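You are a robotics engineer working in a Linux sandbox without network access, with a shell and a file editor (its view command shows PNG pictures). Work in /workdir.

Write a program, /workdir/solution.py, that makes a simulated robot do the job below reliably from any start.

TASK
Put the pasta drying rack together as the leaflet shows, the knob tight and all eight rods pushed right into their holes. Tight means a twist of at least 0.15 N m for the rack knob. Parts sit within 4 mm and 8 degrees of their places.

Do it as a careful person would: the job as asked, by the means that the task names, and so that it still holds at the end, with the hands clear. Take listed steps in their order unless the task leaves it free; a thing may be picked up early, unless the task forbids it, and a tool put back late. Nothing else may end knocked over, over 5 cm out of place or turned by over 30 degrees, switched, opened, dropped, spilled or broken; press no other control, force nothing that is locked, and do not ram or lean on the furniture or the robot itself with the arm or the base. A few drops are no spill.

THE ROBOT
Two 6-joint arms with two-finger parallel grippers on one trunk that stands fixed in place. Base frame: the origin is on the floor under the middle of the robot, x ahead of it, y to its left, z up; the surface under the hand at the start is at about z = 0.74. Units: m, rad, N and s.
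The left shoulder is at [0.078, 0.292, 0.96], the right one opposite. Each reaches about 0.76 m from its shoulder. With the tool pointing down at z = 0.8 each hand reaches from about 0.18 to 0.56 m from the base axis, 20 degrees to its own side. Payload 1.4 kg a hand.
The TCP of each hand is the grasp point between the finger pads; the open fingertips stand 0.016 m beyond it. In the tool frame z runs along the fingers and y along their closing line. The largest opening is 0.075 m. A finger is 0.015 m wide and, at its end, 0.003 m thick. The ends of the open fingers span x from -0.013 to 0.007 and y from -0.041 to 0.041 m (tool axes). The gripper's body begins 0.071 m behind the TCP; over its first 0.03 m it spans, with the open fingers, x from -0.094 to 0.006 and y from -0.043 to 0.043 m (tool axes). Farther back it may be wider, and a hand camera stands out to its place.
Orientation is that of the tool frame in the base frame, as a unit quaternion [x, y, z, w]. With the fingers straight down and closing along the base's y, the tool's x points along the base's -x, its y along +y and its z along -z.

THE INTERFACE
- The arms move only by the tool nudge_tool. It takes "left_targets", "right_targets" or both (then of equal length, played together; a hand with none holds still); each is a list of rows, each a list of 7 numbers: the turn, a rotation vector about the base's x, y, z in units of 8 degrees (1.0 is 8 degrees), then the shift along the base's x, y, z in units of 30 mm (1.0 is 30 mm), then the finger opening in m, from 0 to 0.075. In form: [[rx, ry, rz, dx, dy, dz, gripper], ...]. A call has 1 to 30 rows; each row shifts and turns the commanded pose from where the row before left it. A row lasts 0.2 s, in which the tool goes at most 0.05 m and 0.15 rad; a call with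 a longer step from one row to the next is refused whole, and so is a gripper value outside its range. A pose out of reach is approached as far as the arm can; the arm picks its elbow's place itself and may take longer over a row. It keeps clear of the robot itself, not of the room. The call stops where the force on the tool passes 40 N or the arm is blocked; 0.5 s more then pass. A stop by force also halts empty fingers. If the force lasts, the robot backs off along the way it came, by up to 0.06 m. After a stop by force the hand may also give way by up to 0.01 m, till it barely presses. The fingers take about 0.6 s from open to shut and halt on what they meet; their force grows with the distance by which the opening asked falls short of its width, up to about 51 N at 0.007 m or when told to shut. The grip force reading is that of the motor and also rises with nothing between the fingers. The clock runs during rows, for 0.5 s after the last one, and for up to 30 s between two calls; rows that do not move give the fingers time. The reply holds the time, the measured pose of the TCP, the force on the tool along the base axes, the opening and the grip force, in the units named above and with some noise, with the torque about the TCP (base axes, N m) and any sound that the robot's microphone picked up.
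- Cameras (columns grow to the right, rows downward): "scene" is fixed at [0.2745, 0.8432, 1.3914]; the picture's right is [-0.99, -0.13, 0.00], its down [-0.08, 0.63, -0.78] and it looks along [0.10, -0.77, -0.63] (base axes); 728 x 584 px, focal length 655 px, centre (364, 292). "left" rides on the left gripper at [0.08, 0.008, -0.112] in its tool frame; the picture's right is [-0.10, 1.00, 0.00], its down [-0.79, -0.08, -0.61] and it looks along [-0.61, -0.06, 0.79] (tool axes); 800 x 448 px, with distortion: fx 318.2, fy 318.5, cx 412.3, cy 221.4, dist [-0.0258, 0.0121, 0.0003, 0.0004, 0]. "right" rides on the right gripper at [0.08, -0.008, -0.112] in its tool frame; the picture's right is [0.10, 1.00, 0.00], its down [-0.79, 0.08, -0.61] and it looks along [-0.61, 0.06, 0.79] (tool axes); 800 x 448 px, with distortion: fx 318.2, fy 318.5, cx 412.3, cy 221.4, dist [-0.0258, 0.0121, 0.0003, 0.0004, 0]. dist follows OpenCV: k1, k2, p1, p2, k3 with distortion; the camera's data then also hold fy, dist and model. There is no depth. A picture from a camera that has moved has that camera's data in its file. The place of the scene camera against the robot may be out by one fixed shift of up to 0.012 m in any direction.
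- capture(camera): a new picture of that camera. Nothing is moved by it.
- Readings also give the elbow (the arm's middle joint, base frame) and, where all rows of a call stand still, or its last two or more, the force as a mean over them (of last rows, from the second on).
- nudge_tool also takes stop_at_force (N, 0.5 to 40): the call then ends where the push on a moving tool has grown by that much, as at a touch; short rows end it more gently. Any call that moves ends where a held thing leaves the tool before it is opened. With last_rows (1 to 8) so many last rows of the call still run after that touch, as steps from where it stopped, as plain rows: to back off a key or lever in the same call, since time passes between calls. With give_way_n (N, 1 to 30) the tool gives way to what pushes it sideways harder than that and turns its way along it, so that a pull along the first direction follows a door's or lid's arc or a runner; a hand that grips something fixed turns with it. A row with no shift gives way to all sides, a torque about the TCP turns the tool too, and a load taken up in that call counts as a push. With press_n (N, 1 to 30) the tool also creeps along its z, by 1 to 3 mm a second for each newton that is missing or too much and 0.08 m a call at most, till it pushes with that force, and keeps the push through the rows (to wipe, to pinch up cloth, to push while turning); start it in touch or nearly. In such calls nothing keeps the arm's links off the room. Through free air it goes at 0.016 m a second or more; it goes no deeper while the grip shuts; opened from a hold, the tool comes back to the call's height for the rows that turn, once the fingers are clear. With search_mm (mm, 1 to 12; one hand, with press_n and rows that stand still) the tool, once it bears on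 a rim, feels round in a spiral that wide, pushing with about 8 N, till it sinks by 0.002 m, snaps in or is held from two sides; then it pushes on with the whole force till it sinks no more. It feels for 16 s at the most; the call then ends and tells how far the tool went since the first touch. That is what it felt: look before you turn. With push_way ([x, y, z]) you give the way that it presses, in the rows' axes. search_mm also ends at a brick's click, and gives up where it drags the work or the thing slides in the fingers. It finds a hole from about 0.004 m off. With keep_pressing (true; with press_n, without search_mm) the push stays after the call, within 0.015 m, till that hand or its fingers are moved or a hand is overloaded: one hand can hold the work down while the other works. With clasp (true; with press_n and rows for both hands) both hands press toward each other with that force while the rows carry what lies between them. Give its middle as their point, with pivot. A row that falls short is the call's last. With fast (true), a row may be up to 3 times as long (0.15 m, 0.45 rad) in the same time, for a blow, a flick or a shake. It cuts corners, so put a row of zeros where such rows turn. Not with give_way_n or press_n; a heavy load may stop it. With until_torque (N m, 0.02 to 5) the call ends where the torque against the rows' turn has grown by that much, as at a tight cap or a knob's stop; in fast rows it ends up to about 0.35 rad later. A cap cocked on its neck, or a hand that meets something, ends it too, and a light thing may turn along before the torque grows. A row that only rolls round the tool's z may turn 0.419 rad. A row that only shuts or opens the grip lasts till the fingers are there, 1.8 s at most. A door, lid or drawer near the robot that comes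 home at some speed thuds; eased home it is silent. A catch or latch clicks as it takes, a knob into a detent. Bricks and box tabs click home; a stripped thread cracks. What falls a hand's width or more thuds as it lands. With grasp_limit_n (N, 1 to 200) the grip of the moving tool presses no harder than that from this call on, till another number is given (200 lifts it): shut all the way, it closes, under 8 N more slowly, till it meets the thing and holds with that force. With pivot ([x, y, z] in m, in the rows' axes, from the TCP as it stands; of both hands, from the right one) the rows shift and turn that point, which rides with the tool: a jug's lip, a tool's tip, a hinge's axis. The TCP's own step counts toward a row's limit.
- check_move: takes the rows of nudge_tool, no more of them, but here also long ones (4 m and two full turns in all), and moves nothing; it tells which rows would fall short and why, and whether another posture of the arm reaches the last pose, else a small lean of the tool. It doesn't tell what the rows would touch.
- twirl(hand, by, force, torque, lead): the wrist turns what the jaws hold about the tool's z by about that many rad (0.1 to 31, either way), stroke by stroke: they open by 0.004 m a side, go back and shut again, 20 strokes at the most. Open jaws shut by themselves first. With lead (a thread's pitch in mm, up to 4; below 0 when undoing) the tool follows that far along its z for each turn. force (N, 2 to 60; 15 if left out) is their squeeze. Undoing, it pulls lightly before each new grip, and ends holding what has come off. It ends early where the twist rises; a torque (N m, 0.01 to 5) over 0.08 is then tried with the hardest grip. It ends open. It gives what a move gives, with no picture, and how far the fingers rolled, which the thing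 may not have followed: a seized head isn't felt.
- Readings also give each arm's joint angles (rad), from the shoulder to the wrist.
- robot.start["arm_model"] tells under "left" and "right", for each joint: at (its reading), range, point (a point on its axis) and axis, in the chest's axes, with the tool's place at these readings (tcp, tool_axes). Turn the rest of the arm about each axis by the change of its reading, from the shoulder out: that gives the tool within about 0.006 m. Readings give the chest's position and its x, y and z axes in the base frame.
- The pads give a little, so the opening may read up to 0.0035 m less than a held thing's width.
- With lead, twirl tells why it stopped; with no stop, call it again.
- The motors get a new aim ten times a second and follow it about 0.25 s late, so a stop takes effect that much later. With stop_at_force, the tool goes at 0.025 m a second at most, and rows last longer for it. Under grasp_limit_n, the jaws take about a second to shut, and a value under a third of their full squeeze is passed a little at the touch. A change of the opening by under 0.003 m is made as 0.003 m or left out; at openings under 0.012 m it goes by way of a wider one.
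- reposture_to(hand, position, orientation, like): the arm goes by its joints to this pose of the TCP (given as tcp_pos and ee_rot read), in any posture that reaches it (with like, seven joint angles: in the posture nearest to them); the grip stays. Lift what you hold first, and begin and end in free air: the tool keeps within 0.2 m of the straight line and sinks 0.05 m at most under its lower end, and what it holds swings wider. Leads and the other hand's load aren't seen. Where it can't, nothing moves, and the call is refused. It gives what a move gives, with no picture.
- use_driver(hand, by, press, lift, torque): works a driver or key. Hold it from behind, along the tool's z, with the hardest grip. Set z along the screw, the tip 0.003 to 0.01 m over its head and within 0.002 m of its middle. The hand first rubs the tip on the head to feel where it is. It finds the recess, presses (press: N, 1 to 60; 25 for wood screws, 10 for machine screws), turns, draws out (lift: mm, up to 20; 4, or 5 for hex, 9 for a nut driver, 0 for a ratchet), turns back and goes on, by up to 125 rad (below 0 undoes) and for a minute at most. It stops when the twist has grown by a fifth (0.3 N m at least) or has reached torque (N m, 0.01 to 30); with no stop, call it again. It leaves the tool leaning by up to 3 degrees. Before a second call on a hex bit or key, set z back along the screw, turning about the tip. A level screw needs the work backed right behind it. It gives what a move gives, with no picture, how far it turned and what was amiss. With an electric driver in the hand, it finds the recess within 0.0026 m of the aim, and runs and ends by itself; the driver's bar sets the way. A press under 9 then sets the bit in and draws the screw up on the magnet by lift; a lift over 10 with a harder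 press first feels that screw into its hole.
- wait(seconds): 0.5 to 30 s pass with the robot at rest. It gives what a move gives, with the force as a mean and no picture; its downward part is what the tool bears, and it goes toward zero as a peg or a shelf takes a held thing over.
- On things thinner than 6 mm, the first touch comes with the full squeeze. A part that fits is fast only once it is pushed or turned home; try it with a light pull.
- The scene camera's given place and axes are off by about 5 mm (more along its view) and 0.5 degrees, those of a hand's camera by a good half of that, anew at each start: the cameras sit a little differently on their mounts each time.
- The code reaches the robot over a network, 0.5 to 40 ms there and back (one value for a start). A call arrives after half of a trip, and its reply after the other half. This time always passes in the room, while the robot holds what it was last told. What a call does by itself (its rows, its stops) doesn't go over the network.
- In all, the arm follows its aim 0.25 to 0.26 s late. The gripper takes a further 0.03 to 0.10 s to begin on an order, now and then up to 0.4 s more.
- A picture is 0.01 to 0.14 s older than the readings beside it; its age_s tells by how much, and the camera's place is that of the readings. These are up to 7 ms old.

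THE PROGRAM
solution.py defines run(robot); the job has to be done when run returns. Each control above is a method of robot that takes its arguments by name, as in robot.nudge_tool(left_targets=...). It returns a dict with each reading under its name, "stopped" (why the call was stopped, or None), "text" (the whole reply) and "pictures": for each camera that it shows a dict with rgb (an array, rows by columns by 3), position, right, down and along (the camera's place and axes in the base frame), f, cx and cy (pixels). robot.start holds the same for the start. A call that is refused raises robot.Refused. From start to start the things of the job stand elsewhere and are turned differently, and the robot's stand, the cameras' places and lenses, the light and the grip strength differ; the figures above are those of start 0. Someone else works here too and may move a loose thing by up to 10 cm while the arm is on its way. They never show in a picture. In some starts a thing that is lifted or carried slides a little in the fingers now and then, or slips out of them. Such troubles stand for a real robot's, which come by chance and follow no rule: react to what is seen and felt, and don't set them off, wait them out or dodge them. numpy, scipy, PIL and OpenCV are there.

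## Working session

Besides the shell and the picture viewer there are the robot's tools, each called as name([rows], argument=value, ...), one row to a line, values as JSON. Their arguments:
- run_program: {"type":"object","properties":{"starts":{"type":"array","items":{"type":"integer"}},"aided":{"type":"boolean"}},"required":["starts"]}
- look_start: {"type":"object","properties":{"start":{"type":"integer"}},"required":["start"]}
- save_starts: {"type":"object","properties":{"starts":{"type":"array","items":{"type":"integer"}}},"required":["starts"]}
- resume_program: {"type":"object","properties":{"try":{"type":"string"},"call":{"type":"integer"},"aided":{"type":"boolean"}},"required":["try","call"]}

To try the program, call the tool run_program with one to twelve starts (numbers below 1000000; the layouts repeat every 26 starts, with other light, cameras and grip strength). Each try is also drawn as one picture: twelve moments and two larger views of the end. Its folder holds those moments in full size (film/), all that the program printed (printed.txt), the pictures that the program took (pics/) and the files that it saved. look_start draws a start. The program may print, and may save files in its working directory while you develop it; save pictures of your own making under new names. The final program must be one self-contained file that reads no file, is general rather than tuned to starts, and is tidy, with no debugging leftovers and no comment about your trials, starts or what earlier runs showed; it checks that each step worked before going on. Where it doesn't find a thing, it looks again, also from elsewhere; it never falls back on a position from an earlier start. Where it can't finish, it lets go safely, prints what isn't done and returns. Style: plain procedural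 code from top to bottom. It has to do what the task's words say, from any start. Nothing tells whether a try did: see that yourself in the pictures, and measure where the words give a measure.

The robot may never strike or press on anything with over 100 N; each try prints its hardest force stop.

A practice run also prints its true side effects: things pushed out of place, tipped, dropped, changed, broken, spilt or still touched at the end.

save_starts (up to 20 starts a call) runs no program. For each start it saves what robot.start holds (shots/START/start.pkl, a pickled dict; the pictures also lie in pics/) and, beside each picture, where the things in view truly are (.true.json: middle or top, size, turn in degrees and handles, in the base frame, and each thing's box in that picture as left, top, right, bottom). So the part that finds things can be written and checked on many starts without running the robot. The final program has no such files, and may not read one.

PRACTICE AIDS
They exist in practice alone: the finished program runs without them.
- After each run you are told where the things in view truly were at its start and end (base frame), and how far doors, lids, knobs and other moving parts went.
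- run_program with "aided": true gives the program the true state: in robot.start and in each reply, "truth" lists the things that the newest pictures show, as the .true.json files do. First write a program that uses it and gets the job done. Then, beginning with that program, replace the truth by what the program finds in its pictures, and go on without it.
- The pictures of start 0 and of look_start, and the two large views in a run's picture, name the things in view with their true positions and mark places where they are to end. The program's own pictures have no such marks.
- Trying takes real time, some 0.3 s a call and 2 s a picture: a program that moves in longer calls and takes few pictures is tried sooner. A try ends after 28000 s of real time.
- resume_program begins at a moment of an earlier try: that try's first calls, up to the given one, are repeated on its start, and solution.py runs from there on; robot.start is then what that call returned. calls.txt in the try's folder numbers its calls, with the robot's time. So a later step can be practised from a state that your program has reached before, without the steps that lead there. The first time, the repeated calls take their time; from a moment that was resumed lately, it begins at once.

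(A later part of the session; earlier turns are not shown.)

View /workdir/tmp/a.png

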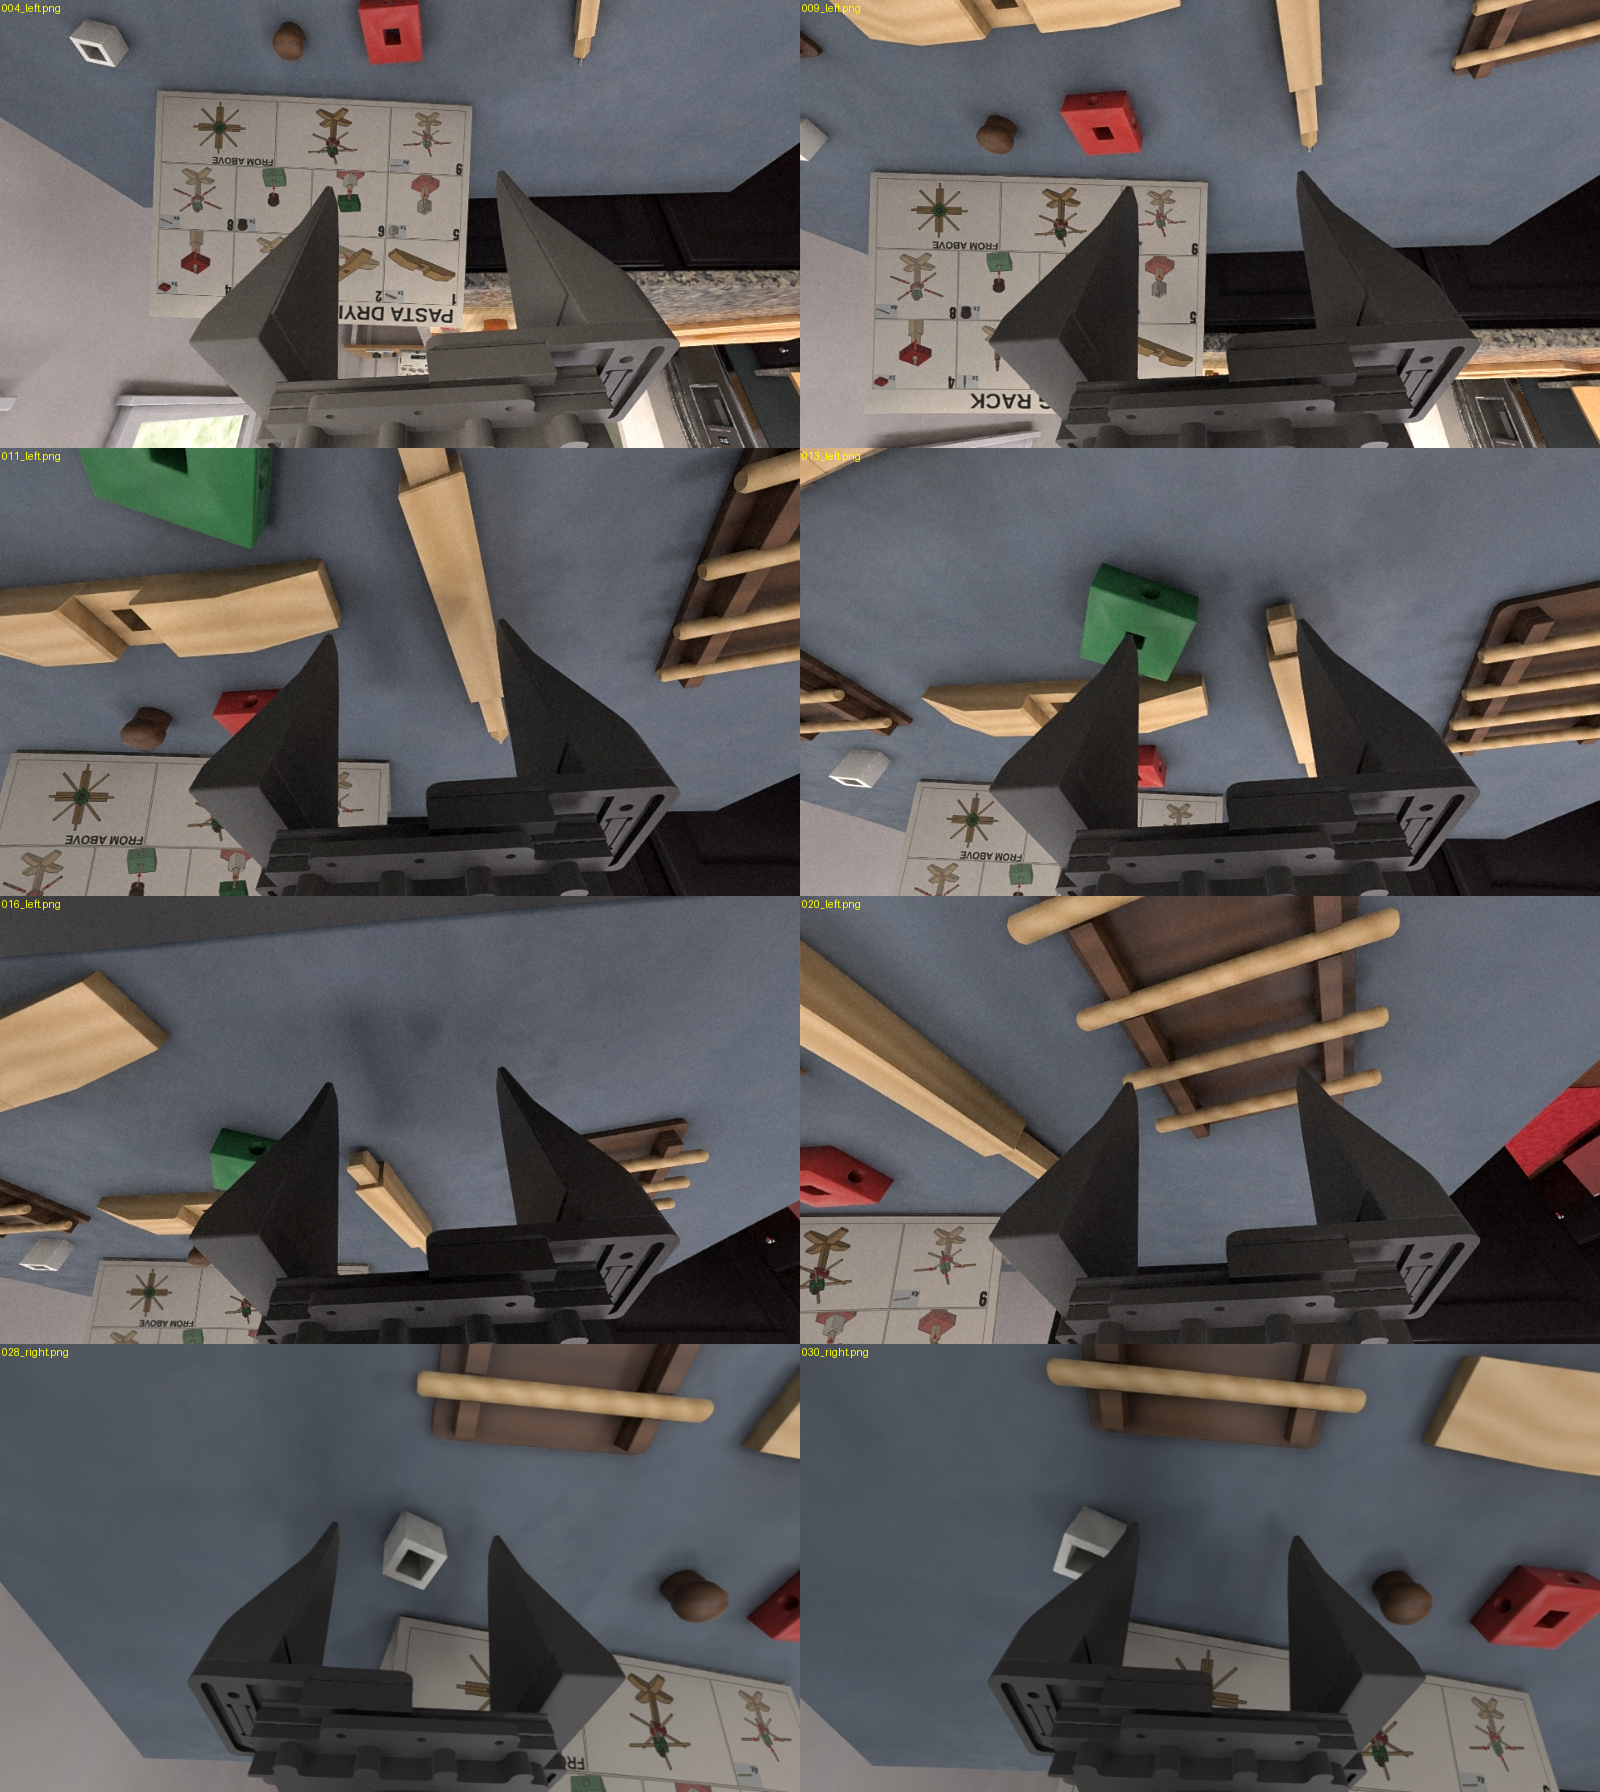

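```bash
cd /workdir; cat > tmp/k0.py <<'EOF'
import pickle,json,numpy as np
from scipy.spatial.transform import Rotation as Rot
np.set_printoptions(precision=5,suppress=True,linewidth=160)
def zero(m,q):
    idx=[0,1,3,4,5,6]
    P=[np.array(m['point'][i]) for i in idx];A=[np.array(m['axis'][i])/np.linalg.norm(m['axis'][i]) for i in idx]
    at=np.array(m['at'])[idx]
    R=np.eye(3);t=np.zeros(3);oP=[];oA=[]
    for i in range(6):
        p=R@P[i]+t;a=R@A[i];oP.append(p);oA.append(a)
        Q=Rot.from_rotvec(a*(q[i]-at[i])).as_matrix()
        R=Q@R;t=Q@(t-p)+p
    return np.array(oP),np.array(oA),R@np.array(m['tcp'])+t,R@np.array(m['tool_axes']).T
for h in('left','right'):
    o=[zero(pickle.load(open(f'shots/{s}/start.pkl','rb'))['arm_model'][h],[0,0,np.pi/2,0,np.pi/2,0]) for s in range(26)]
    for k in range(4):
        a=np.array([x[k] for x in o]);print(h,k,'\n',a.mean(0),a.std(0).max())
for s in range(26):
    seen={}
    for c in ['scene','left','right']:
        for t in json.load(open(f'shots/{s}/pics/000_{c}.true.json'))['things']:
            seen[(t['name'],tuple(t['centre']))]=t
    out=[]
    rods=[]
    for k,t in sorted(seen.items()):
        c=np.array(t['centre'][:2]);dl=np.linalg.norm(c-[.06,.3]);dr=np.linalg.norm(c-[.06,-.3])
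        if t['name']=='drying rod': rods.append(min(dl,dr))
        elif t['name']!='rod rest': out.append(f"{t['name'][:6]} {'L' if dl<dr else 'R'}{min(dl,dr):.2f}")
    print(s,' '.join(out),'rods %.2f-%.2f'%(min(rods),max(rods)),len(rods))
EOF
python3 tmp/k0.py
```

```text
left 0 
 [[ 0.06     0.3     -0.0409 ]
 [ 0.08     0.29998 -0.     ]
 [ 0.08001  0.29997  0.264  ]
 [ 0.32501  0.29997  0.324  ]
 [ 0.39902  0.3      0.36348]
 [ 0.43431  0.30001  0.32399]] 6.111369441956189e-05
left 1 
 [[ 0.       0.      -1.     ]
 [-0.00003  1.       0.     ]
 [-0.00003  1.       0.     ]
 [-0.00003  1.       0.     ]
 [ 0.00005 -0.       1.     ]
 [-1.      -0.       0.00003]] 9.324317704598797e-05
left 2 
 [0.56531 0.30002 0.27998] 6.319095756245755e-05
left 3 
 [[-0.00003 -0.       1.00001]
 [-0.00001  1.       0.     ]
 [-1.00001 -0.00001 -0.00003]] 9.324415877225488e-05
right 0 
 [[ 0.06    -0.3     -0.0409 ]
 [ 0.08    -0.29997 -0.     ]
 [ 0.08    -0.29997  0.264  ]
 [ 0.32499 -0.29998  0.32398]
 [ 0.39899 -0.30001  0.36349]
 [ 0.43429 -0.30001  0.32399]] 6.142019226819815e-05
right 1 
 [[ 0.       0.       1.     ]
 [ 0.       1.       0.     ]
 [ 0.       1.      -0.     ]
 [ 0.       1.      -0.     ]
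 [-0.00002 -0.      -1.     ]
 [ 1.       0.      -0.00001]] 9.937304963491766e-05
right 2 
 [ 0.56528 -0.30001  0.27998] 7.853674397192364e-05
right 3 
 [[-0.00002  0.       1.00001]
 [ 0.00003  1.00001  0.     ]
 [-1.00001  0.00002 -0.00001]] 9.962279482053896e-05
0 green  L0.36 lower  L0.47 rack k R0.57 rack p L0.44 red hu L0.56 upper  R0.36 white  R0.50 rods 0.29-0.47 8
1 green  R0.51 lower  L0.41 rack k R0.61 rack p L0.33 red hu R0.28 upper  L0.38 white  R0.52 rods 0.23-0.36 8
2 green  R0.58 lower  L0.48 rack k R0.59 rack p L0.44 red hu R0.55 upper  R0.31 white  R0.35 rods 0.30-0.42 8
3 green  R0.60 lower  L0.51 rack k R0.48 rack p L0.51 red hu R0.42 upper  R0.35 white  R0.64 rods 0.33-0.51 8
4 green  R0.63 lower  R0.50 rack k R0.54 rack p L0.42 red hu R0.44 upper  R0.41 white  R0.64 rods 0.34-0.51 8
5 green  R0.69 lower  R0.47 rack k R0.50 rack p L0.47 red hu L0.58 upper  R0.39 white  R0.54 rods 0.33-0.55 8
6 green  L0.64 lower  L0.51 rack k R0.53 rack p L0.39 red hu R0.61 upper  R0.44 white  R0.23 rods 0.29-0.54 8
7 green  R0.69 lower  L0.58 rack k R0.58 rack p L0.35 red hu R0.58 upper  L0.45 white  R0.39 rods 0.32-0.50 8
8 green  R0.58 lower  L0.60 rack k R0.58 rack p L0.45 red hu R0.47 upper  L0.42 white  R0.49 rods 0.32-0.48 8
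9 green  R0.57 lower  R0.39 rack k R0.58 rack p L0.44 red hu R0.34 upper  R0.50 white  R0.69 rods 0.41-0.53 8
10 green  R0.62 lower  L0.53 rack k R0.64 rack p L0.48 red hu L0.62 upper  L0.44 white  R0.29 rods 0.36-0.53 8
11 green  R0.29 lower  R0.46 rack k R0.61 rack p L0.49 red hu R0.29 upper  R0.45 white  R0.32 rods 0.39-0.52 8
12 green  R0.33 lower  R0.46 rack k R0.55 rack p L0.39 red hu L0.39 upper  R0.61 white  R0.28 rods 0.28-0.41 8
13 green  R0.66 lower  L0.57 rack k L0.68 rack p L0.52 red hu R0.46 upper  L0.45 white  L0.68 rods 0.37-0.54 8
14 green  L0.38 lower  R0.58 rack k R0.54 rack p L0.36 red hu R0.45 upper  R0.38 white  R0.41 rods 0.31-0.44 8
15 green  R0.54 lower  L0.57 rack k R0.69 rack p L0.47 red hu R0.56 upper  L0.42 white  L0.64 rods 0.33-0.49 8
16 green  R0.59 lower  L0.59 rack k R0.49 rack p L0.36 red hu R0.32 upper  L0.50 white  R0.47 rods 0.30-0.44 8
17 green  R0.44 lower  R0.41 rack k R0.51 rack p L0.44 red hu R0.28 upper  R0.32 white  R0.54 rods 0.32-0.49 8
18 green  R0.54 lower  R0.44 rack k R0.62 rack p L0.44 red hu R0.31 upper  R0.38 white  L0.59 rods 0.28-0.42 8
19 green  R0.69 lower  R0.53 rack k R0.62 rack p L0.55 red hu R0.56 upper  R0.41 white  R0.73 rods 0.36-0.52 8
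20 green  R0.51 lower  R0.67 rack k R0.64 rack p L0.43 red hu R0.36 upper  L0.49 white  R0.27 rods 0.37-0.48 8
21 green  R0.68 lower  L0.58 rack k R0.63 rack p L0.41 red hu R0.31 upper  L0.46 white  L0.64 rods 0.41-0.55 8
22 green  R0.33 lower  R0.37 rack k R0.51 rack p L0.42 red hu R0.42 upper  R0.27 white  R0.52 rods 0.31-0.43 8
23 green  R0.37 lower  R0.51 rack k R0.56 rack p L0.46 red hu R0.47 upper  R0.35 white  R0.59 rods 0.26-0.43 8
24 green  R0.63 lower  R0.52 rack k R0.62 rack p L0.50 red hu R0.64 upper  R0.42 white  L0.48 rods 0.34-0.53 8
25 green  L0.56 lower  L0.44 rack k R0.51 rack p L0.38 red hu R0.32 upper  L0.33 white  R0.51 rods 0.30-0.46 8
```

```bash
cd /workdir; mkdir -p src; cat > src/kin.py <<'EOF'
import numpy as np
import cv2
from scipy.spatial.transform import Rotation

# ---------------------------------------------------------------- geometry

UP = np.array([0.0, 0.0, 1.0])
SIDE = {"left": 1.0, "right": -1.0}
OTHER = {"left": "right", "right": "left"}


def unit(v):
    v = np.asarray(v, float)
    return v / max(np.linalg.norm(v), 1e-12)


def turn(vec):
    return cv2.Rodrigues(np.asarray(vec, float))[0]


def turn_vector(R):
    return Rotation.from_matrix(R[:3, :3]).as_rotvec()


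def rx(a):
    c, s = np.cos(a), np.sin(a)
    return np.array([[1, 0, 0], [0, c, -s], [0, s, c]])


def ry(a):
    c, s = np.cos(a), np.sin(a)
    return np.array([[c, 0, s], [0, 1, 0], [-s, 0, c]])


def rz(a):
    c, s = np.cos(a), np.sin(a)
    return np.array([[c, -s, 0], [s, c, 0], [0, 0, 1]])


def pose(p=(0, 0, 0), R=None):
    T = np.eye(4)
    T[:3, 3] = p
    if R is not None:
        T[:3, :3] = R
    return T


def inv(T):
    return pose(-T[:3, :3].T @ T[:3, 3], T[:3, :3].T)


def apply(T, points):
    return np.asarray(points, float) @ T[:3, :3].T + T[:3, 3]


def shifted(T, d):
    return pose(T[:3, 3] + d, T[:3, :3])


def wrap(a, period=2 * np.pi):
    return (a + period / 2) % period - period / 2


def tool_axes(heading, lean, roll=0.0):
    """Fingers leaning from straight down towards the heading, closing level."""
    return rz(heading) @ ry(-lean) @ np.diag([-1.0, 1.0, -1.0]) @ rz(roll)


# ---------------------------------------------------------------- the arms

LOW = np.array([-2.583, -1.535, 0.035, -1.535, 0.035, -2.059])
HIGH = np.array([3.019, 2.059, 3.054, 1.535, 3.106, 2.059])
UPPER_ARM, FOREARM, WRIST, HAND, HAND_OFFSET = 0.264, np.array([0.245, 0.06]), 0.074, 0.1663, 0.044
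FLANGE = np.array([[0.0, 0, 1], [0, 1, 0], [-1, 0, 0]])


def arm_base(hand):
    return np.array([0.06, 0.3 * SIDE[hand], 0.96])


def chain(hand, q):
    """Points and axes of the six joints, and the tool's pose."""
    s = SIDE[hand]
    R = rz(-s * q[0])
    points, axes = [arm_base(hand)], [-s * UP]
    points.append(points[0] + 0.02 * R[:, 0])
    axes += [R[:, 1]] * 3
    R = R @ ry(q[1])
    points.append(points[1] + UPPER_ARM * R[:, 2])
    R = R @ ry(q[2] - np.pi / 2)
    points.append(points[2] + FOREARM[0] * R[:, 0] + FOREARM[1] * R[:, 2])
    R = R @ ry(q[3])
    points.append(points[3] + WRIST * R[:, 0])
    axes.append(s * R[:, 2])
    R = R @ rz(s * (q[4] - np.pi / 2))
    points.append(points[4])
    axes.append(-s * R[:, 0])
    R = R @ rx(-s * q[5]) @ FLANGE
    return np.array(points), np.array(axes), pose(points[4] + HAND * R[:, 2] + HAND_OFFSET * R[:, 0], R)


def forward(hand, q):
    return chain(hand, q)[2]


def solve_arm(hand, T):
    """Joint angles for a tool pose and the room (rad) left to the nearest limit; below 0: out of reach."""
    s = SIDE[hand]
    w = T[:3, 3] - HAND * T[:3, 2] - HAND_OFFSET * T[:3, 0] - arm_base(hand)
    bearing = np.arctan2(w[1], w[0])
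    M = rz(-bearing) @ T[:3, :3] @ FLANGE.T
    pitch = np.arctan2(-M[2, 0], M[0, 0])
    yaw = np.arcsin(np.clip(M[1, 0], -1, 1))
    roll = np.arctan2(-M[1, 2], M[1, 1])
    r = np.hypot(w[0], w[1]) - 0.02 - WRIST * np.cos(pitch)
    z = w[2] + WRIST * np.sin(pitch)
    fore = np.linalg.norm(FOREARM)
    c = (r * r + z * z - UPPER_ARM ** 2 - fore ** 2) / (2 * UPPER_ARM * fore)
    bend = np.arccos(np.clip(c, -1, 1))
    shoulder = np.arctan2(r, z) - np.arctan2(fore * np.sin(bend), UPPER_ARM + fore * np.cos(bend))
    elbow = bend + np.arctan2(FOREARM[1], FOREARM[0])
    q = np.array([-s * bearing, shoulder, elbow, wrap(pitch - shoulder - elbow + np.pi / 2), np.pi / 2 + s * yaw, -s * roll])
    return q, min((q - LOW).min(), (HIGH - q).min(), 3 * (1 - c))
EOF
cat > tmp/k1.py <<'EOF'
exec(open('src/kin.py').read())
import pickle
np.set_printoptions(precision=4,suppress=True,linewidth=160)
for s in range(0,26,6):
    d=pickle.load(open(f'shots/{s}/start.pkl','rb'))
    for h in SIDE:
        q=np.delete(d['arm_model'][h]['at'],2);T=forward(h,q)
        p=d['pictures'][h];C=pose(p['position'],np.array([p['right'],p['down'],p['along']]).T)
        X=inv(T)@C
        print(T[:3,3]-d[h+'_tcp_pos'],np.abs(solve_arm(h,T)[0]-q).max()<1e-6,X[:3,3],turn_vector(X),p['f'],p['cx'],p['cy'],p['dist'])
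for h in SIDE:
    for i in range(200):
        q=LOW+(HIGH-LOW)*np.random.rand(6);q[1]=abs(q[1])/2;q[2]=0.3+q[2]/2;q[3]/=2
        e=np.abs(solve_arm(h,forward(h,q))[0]-q).max()
        if e>1e-6: print(h,q,e)
EOF
python3 tmp/k1.py | head -30
```

```text
[0.0003 0.0001 0.0001] True [ 0.0801  0.0088 -0.1121] [-0.4944 -0.5486  1.6033] 318.2 412.3 221.4 [-0.0258  0.0121  0.0003  0.0004  0.    ]
[-0.0001 -0.     -0.0001] True [ 0.0795 -0.0082 -0.1118] [-0.5315 -0.4846  1.4171] 318.2 412.3 221.4 [-0.0258  0.0121  0.0003  0.0004  0.    ]
[-0.      0.0001  0.0001] True [ 0.0808  0.0082 -0.1119] [-0.4971 -0.5469  1.6012] 318.2 412.3 221.4 [-0.0258  0.0121  0.0003  0.0004  0.    ]
[ 0.0001 -0.0002 -0.    ] True [ 0.0797 -0.0075 -0.1118] [-0.5345 -0.4836  1.4149] 318.2 412.3 221.4 [-0.0258  0.0121  0.0003  0.0004  0.    ]
[ 0. -0.  0.] True [ 0.0795  0.0071 -0.1124] [-0.4962 -0.5479  1.6025] 318.2 412.3 221.4 [-0.0258  0.0121  0.0003  0.0004  0.    ]
[-0.     -0.     -0.0001] True [ 0.0809 -0.0082 -0.112 ] [-0.5334 -0.4842  1.4163] 318.2 412.3 221.4 [-0.0258  0.0121  0.0003  0.0004  0.    ]
[-0.0001 -0.      0.0003] True [ 0.0795  0.0087 -0.1121] [-0.4938 -0.5487  1.6026] 318.2 412.3 221.4 [-0.0258  0.0121  0.0003  0.0004  0.    ]
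[-0.      0.0002  0.0001] True [ 0.0801 -0.0083 -0.1115] [-0.5312 -0.4852  1.4164] 318.2 412.3 221.4 [-0.0258  0.0121  0.0003  0.0004  0.    ]
[-0.0001 -0.0001  0.0001] True [ 0.0792  0.0075 -0.1122] [-0.4962 -0.5472  1.602 ] 318.2 412.3 221.4 [-0.0258  0.0121  0.0003  0.0004  0.    ]
[ 0.0002 -0.      0.0002] True [ 0.0804 -0.0081 -0.1116] [-0.533  -0.4835  1.4154] 318.2 412.3 221.4 [-0.0258  0.0121  0.0003  0.0004  0.    ]
```

```bash
cd /workdir; cat > src/dev0.py <<'EOF'
import pickle, time, os
np.set_printoptions(precision=4,suppress=True,linewidth=200)
LOG=[]; CMD={}; GRIP={}; S={}
def note(r):
    S.update({k:v for k,v in r.items() if k not in('pictures','text','truth')}); return r
def read_pose(h): return pose(S[h+'_tcp_pos'],Rotation.from_quat(S[h+'_ee_rot']).as_matrix())
def read_q(h): return np.delete(S[h+'_joint angles'],2)
def begin(robot):
    S['robot']=robot; note(robot.start); LOG.append(('start',robot.start))
    for h in SIDE: CMD[h]=read_pose(h); GRIP[h]=0.075
def row(A,B,g): return list(turn_vector(B[:3,:3]@A[:3,:3].T)/np.radians(8))+list((B[:3,3]-A[:3,3])/0.03)+[g]
def play(h,path,rest=2,**kw):
    path=list(path)+[path[-1]]*rest
    for i in range(0,len(path),30):
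        part=path[i:i+30]; rows=[row(a,b,GRIP[h]) for a,b in zip([CMD[h]]+part[:-1],part)]
        t0=time.time()
        r=note(S['robot'].nudge_tool(**{h+'_targets':rows},**kw)); CMD[h]=part[-1]
        LOG.append(('move',h,CMD[h],r,time.time()-t0))
        if r['stopped']: print('STOP',r['stopped']); CMD[h]=read_pose(h); break
    return r
def fine(A,B,k=1): return np.linalg.norm(A[:3,3]-B[:3,3])<0.045*k and np.linalg.norm(turn_vector(B[:3,:3]@A[:3,:3].T))<0.14*k
def goj(h,T,k=1,**kw):
    q0=solve_arm(h,CMD[h])[0]; q1,m=solve_arm(h,T)
    if m<0.02: print('unreachable',h,T[:3,3],q1,m); return None
    n=1
    while True:
        path=[forward(h,q0+(q1-q0)*i/n) for i in range(n+1)]
        if all(fine(a,b,k) for a,b in zip(path,path[1:])): break
        n+=1
    return play(h,path[1:],**kw)
def gol(h,T,step=0.03,**kw):
    A=CMD[h]; d=T[:3,3]-A[:3,3]; w=turn_vector(T[:3,:3]@A[:3,:3].T)
    n=int(max(np.linalg.norm(d)/step,np.linalg.norm(w)/0.12))+1
    return play(h,[pose(A[:3,3]+d*i/n,turn(w*i/n)@A[:3,:3]) for i in range(1,n+1)],**kw)
def grip(h,g,**kw):
    GRIP[h]=g; return play(h,[CMD[h]],rest=2,**kw)
def cap(c,tag=''):
    t0=time.time(); r=S['robot'].capture(camera=c)
    LOG.append(('pic',c,tag,r,{k:v for k,v in S.items() if k not in('robot','arm_model')},time.time()-t0)); return r['pictures'][c]
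def dump(): pickle.dump(LOG,open('log.pkl','wb'))
def truth(name,r=None): return [t for t in (r or S['robot'].start)['truth'] if t['name']==name]
D=np.radians
def view(h,target,heading,lean,dist,ang=15,roll=0):
    R=tool_axes(D(heading),D(lean),D(roll)); d=np.array([-np.sin(D(ang)),0,np.cos(D(ang))])
    return pose(np.array(target)-R@(np.array([0.08,0.008*SIDE[h],-0.112])+dist*d),R)
EOF
cat > src/e1.py <<'EOF'
def run(robot):
    begin(robot); print(os.getcwd(),time.time())
    def v(h,tag,*a,**k):
        T=view(h,*a,**k)
        if T[2,3]<0.79: print('low',tag,T[2,3]); return
        if goj(h,T): cap(h,tag)
    h='left'
    grip(h,0.0)
    cap(h,'closed')
    for z,x in((0.93,0.765),(0.80,0.69)):
        for y in (0.11,-0.01,-0.12):
            v(h,'leaflet',[x,y,z],-25 if y>-0.1 else -35,50,0.19,ang=18)
    grip(h,0.075)
    goj(h,pose([0.4,0.1,0.95],tool_axes(-0.4,0)))
    for hd,ln in((-70,0),(-25,-10),(20,0),(-25,25),(-60,25),(10,25)):
        v(h,'green',[0.369,0.117,0.755],hd,ln,0.165,ang=25)
    for hd,ln in((-30,25),(-60,40),(10,40),(-30,40)):
        v(h,'red',[0.571,0.059,0.755],hd,ln,0.165,ang=25)
    for hd,ln in((-30,20),(-60,30),(10,30),(-100,0),(-30,0)):
        v(h,'lower',[0.451,0.032,0.755],hd,ln,0.18,ang=22)
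    for hd,ln in((0,20),(-60,30),(60,30),(-90,0),(-20,35)):
        v(h,'posttip',[0.60,0.262,0.755],hd,ln,0.165,ang=25)
    for hd,ln in((0,0),(-60,20),(60,20),(-90,0),(0,30)):
        v(h,'tenon',[0.385,0.21,0.755],hd,ln,0.165,ang=25)
    for hd,ln in((-76,0),(-76,25),(90,10)):
        v(h,'post',[0.493,0.236,0.755],hd,ln,0.21,ang=18)
    for hd,ln in((13,0),(13,30),(-77,0),(-77,35),(60,20)):
        v(h,'rest',[0.445,0.415,0.755],hd,ln,0.19,ang=20)
    goj(h,pose([0.3,0.4,0.95],tool_axes(0.3,0)))
    h='right'
    for hd,ln in((0,20),(-40,35),(40,35),(0,40)):
        v(h,'spacer',[0.557,-0.266,0.757],hd,ln,0.165,ang=28)
    for hd,ln in((25,25),(-10,40),(60,40),(25,45)):
        v(h,'knob',[0.573,-0.055,0.757],hd,ln,0.165,ang=28)
    for hd,ln in((13,0),(13,30),(60,0),(100,20),(40,35)):
        v(h,'upper',[0.254,-0.001,0.755],hd,ln,0.19,ang=20)
    grip(h,0.0); cap(h,'closed'); grip(h,0.03); cap(h,'half')
    cap('scene')
    print(time.time())
    dump()
EOF
cat src/kin.py src/dev0.py src/e1.py > solution.py
```

```text
(no output)
```

run_program(starts=[0])

```text
start 0: the program ran to its end; ended at 118 s after 86 calls; force stops 0; side effects: none; picture: runs/004_start0/film.png
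truly, at the start (base frame, m): lower foot bar middle [0.451, 0.032, 0.754], turned -89.0 degrees; upper foot bar middle [0.254, -0.001, 0.754], turned 103.0 degrees; rack post middle [0.493, 0.236, 0.753], turned -76.0 degrees; red hub middle [0.571, 0.059, 0.752], turned -180.0 degrees; white spacer middle [0.557, -0.266, 0.757], turned 160.0 degrees; green hub middle [0.369, 0.117, 0.752], turned 152.0 degrees; drying rod middle [0.384, 0.4, 0.759], turned -77.0 degrees; drying rod middle [0.425, 0.41, 0.759], turned -77.0 degrees; drying rod middle [0.466, 0.42, 0.759], turned -77.0 degrees; drying rod middle [0.507, 0.429, 0.759], turned -77.0 degrees; drying rod middle [0.336, -0.217, 0.759], turned -86.0 degrees; drying rod middle [0.378, -0.214, 0.759], turned -86.0 degrees; drying rod middle [0.421, -0.211, 0.759], turned -86.0 degrees; drying rod middle [0.463, -0.209, 0.759], turned -86.0 degrees; rack knob middle [0.573, -0.055, 0.756], turned -94.0 degrees; rod rest middle [0.4, -0.213, 0.75], turned -86.0 degrees
truly, at the end (base frame, m): lower foot bar middle [0.451, 0.032, 0.754], turned -89.0 degrees; upper foot bar middle [0.254, -0.001, 0.754], turned 103.0 degrees; rack post middle [0.493, 0.236, 0.753], turned -76.0 degrees; red hub middle [0.571, 0.059, 0.752], turned -180.0 degrees; green hub middle [0.317, 0.057, 0.752], turned 150.0 degrees; drying rod middle [0.384, 0.4, 0.759], turned -77.0 degrees; drying rod middle [0.425, 0.41, 0.759], turned -77.0 degrees; drying rod middle [0.466, 0.42, 0.759], turned -77.0 degrees; drying rod middle [0.507, 0.429, 0.759], turned -77.0 degrees; drying rod middle [0.336, -0.217, 0.759], turned -86.0 degrees; rack knob middle [0.573, -0.055, 0.756], turned -94.0 degrees; rod rest middle [0.445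, 0.415, 0.75], turned -77.0 degrees; rod rest middle [0.4, -0.213, 0.75], turned -86.0 degrees
/workdir/runs/004_start0 1798155821.0331943
unreachable left [0.7263 0.1192 0.9905] [ 0.2364  1.1696  0.2402  0.869   1.4181 -0.1295] -1.094922686357091
unreachable left [ 0.7263 -0.0008  0.9905] [ 0.4221  1.1957  0.2402  0.8331  1.5599 -0.0091] -2.019110558973395
unreachable left [ 0.7285 -0.1042  0.9905] [ 0.5341  1.2243  0.2402  0.8059  1.512  -0.0494] -3.3394941451747853
unreachable left [ 0.6535 -0.1042  0.8605] [ 0.5958  1.4088  0.2402  0.62    1.5593 -0.0097] -0.7982973111397775
unreachable left [0.4579 0.0188 0.8099] [0.6077 1.3961 0.2402 1.5053 1.5708 0.0841] -0.06342950665139524
unreachable left [0.592  0.2517 0.7925] [ 0.1717  1.4316  0.2402  1.4698  1.5708 -1.3991] -0.20592266805095827
low spacer 0.7895225879872434
low spacer 0.7860495184047418
low spacer 0.7860495184047418
low spacer 0.7844361190592231
low knob 0.7886024676112391
low knob 0.7844361190592231
low knob 0.7844361190592231
low knob 0.782613914281282
1798155933.0574782
```

```bash
cd /workdir; d=$(ls -d runs/* | tail -1); echo $d; cat $d/printed.txt | cut -c1-200; ls $d/pics/*.png | xargs -n1 basename | tr '\n' ' '
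```

```text
runs/004_start0
/workdir/runs/004_start0 1798155821.0331943
unreachable left [0.7263 0.1192 0.9905] [ 0.2364  1.1696  0.2402  0.869   1.4181 -0.1295] -1.094922686357091
unreachable left [ 0.7263 -0.0008  0.9905] [ 0.4221  1.1957  0.2402  0.8331  1.5599 -0.0091] -2.019110558973395
unreachable left [ 0.7285 -0.1042  0.9905] [ 0.5341  1.2243  0.2402  0.8059  1.512  -0.0494] -3.3394941451747853
unreachable left [ 0.6535 -0.1042  0.8605] [ 0.5958  1.4088  0.2402  0.62    1.5593 -0.0097] -0.7982973111397775
unreachable left [0.4579 0.0188 0.8099] [0.6077 1.3961 0.2402 1.5053 1.5708 0.0841] -0.06342950665139524
unreachable left [0.592  0.2517 0.7925] [ 0.1717  1.4316  0.2402  1.4698  1.5708 -1.3991] -0.20592266805095827
low spacer 0.7895225879872434
low spacer 0.7860495184047418
low spacer 0.7860495184047418
low spacer 0.7844361190592231
low knob 0.7886024676112391
low knob 0.7844361190592231
low knob 0.7844361190592231
low knob 0.782613914281282
1798155933.0574782
000_left.png 000_right.png 000_scene.png 002_left.png 004_left.png 007_left.png 012_left.png 014_left.png 016_left.png 019_left.png 021_left.png 023_left.png 026_left.png 028_left.png 030_left.png 033_left.png 035_left.png 038_left.png 040_left.png 043_left.png 045_left.png 048_left.png 050_left.png 053_left.png 055_left.png 057_left.png 060_left.png 063_left.png 065_left.png 068_left.png 070_left.png 073_left.png 075_left.png 077_left.png 080_left.png 082_left.png 085_left.png 089_right.png 091_right.png 093_right.png 096_right.png 098_right.png 100_right.png 102_right.png 103_scene.png 
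```

```bash
cd /workdir/runs/004_start0/pics; python3 -c "
from PIL import Image
W=Image.new('RGB',(1600,1400))
for k,f in enumerate(['004_left.png','007_left.png']):
    W.paste(Image.open(f).rotate(180).crop((0,98,800,448)).resize((1600,700),Image.LANCZOS),(0,700*k))
W.save('/workdir/tmp/a.png')
"
```

```text
(no output)
```

View /workdir/tmp/a.png

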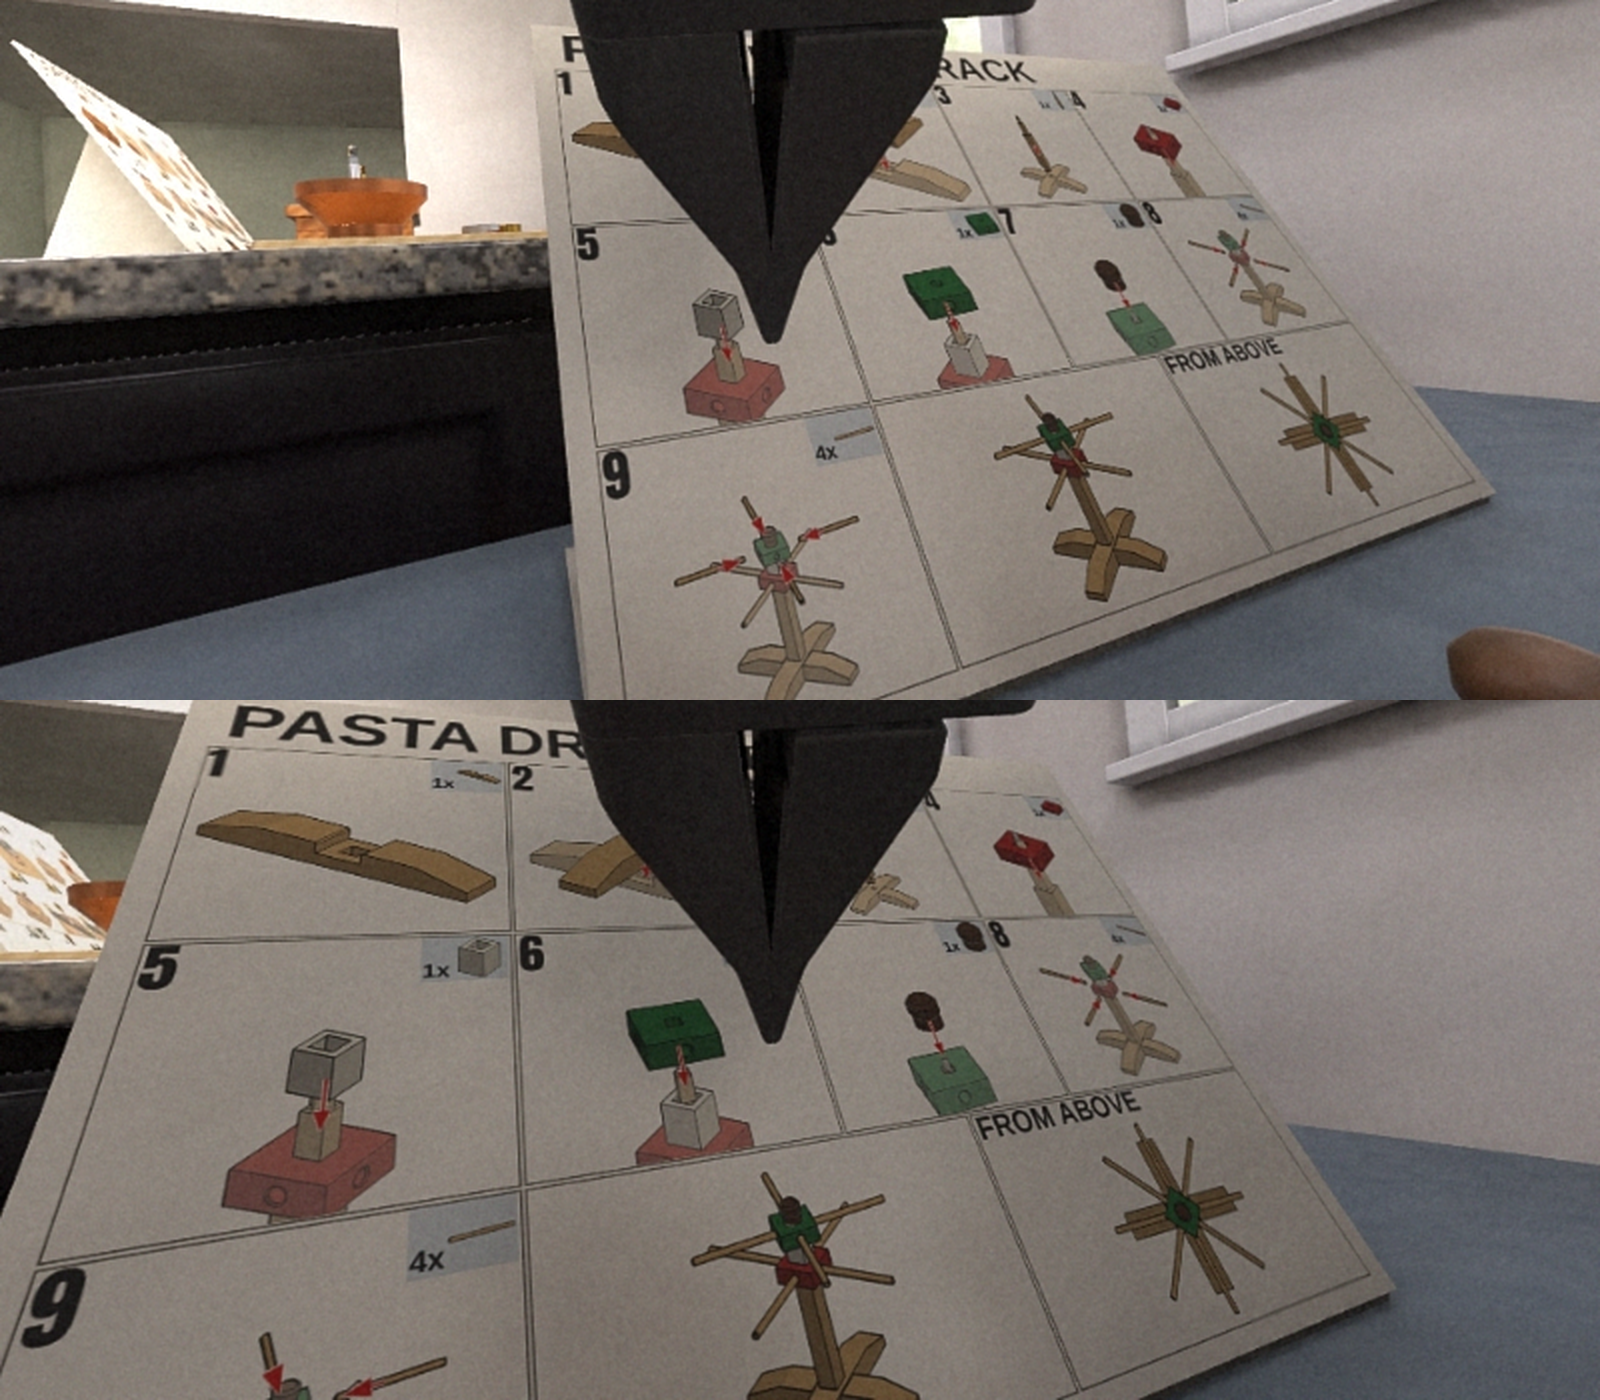

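```bash
cd /workdir/runs/004_start0/pics; python3 -c "
from PIL import Image
fs=['012','019','026','028','033','035','038','043','048','050','055','057','060','063','080','082']
W=Image.new('RGB',(1920,1280))
for k,f in enumerate(fs):
    W.paste(Image.open(f+'_left.png').crop((290,60,530,220) if k not in (4,5,6,14,15) else (200,0,620,280)).rotate(180).resize((480,320),Image.BICUBIC),(480*(k%4),320*(k//4)))
W.save('/workdir/tmp/a.png')
"
```

```text
(no output)
```

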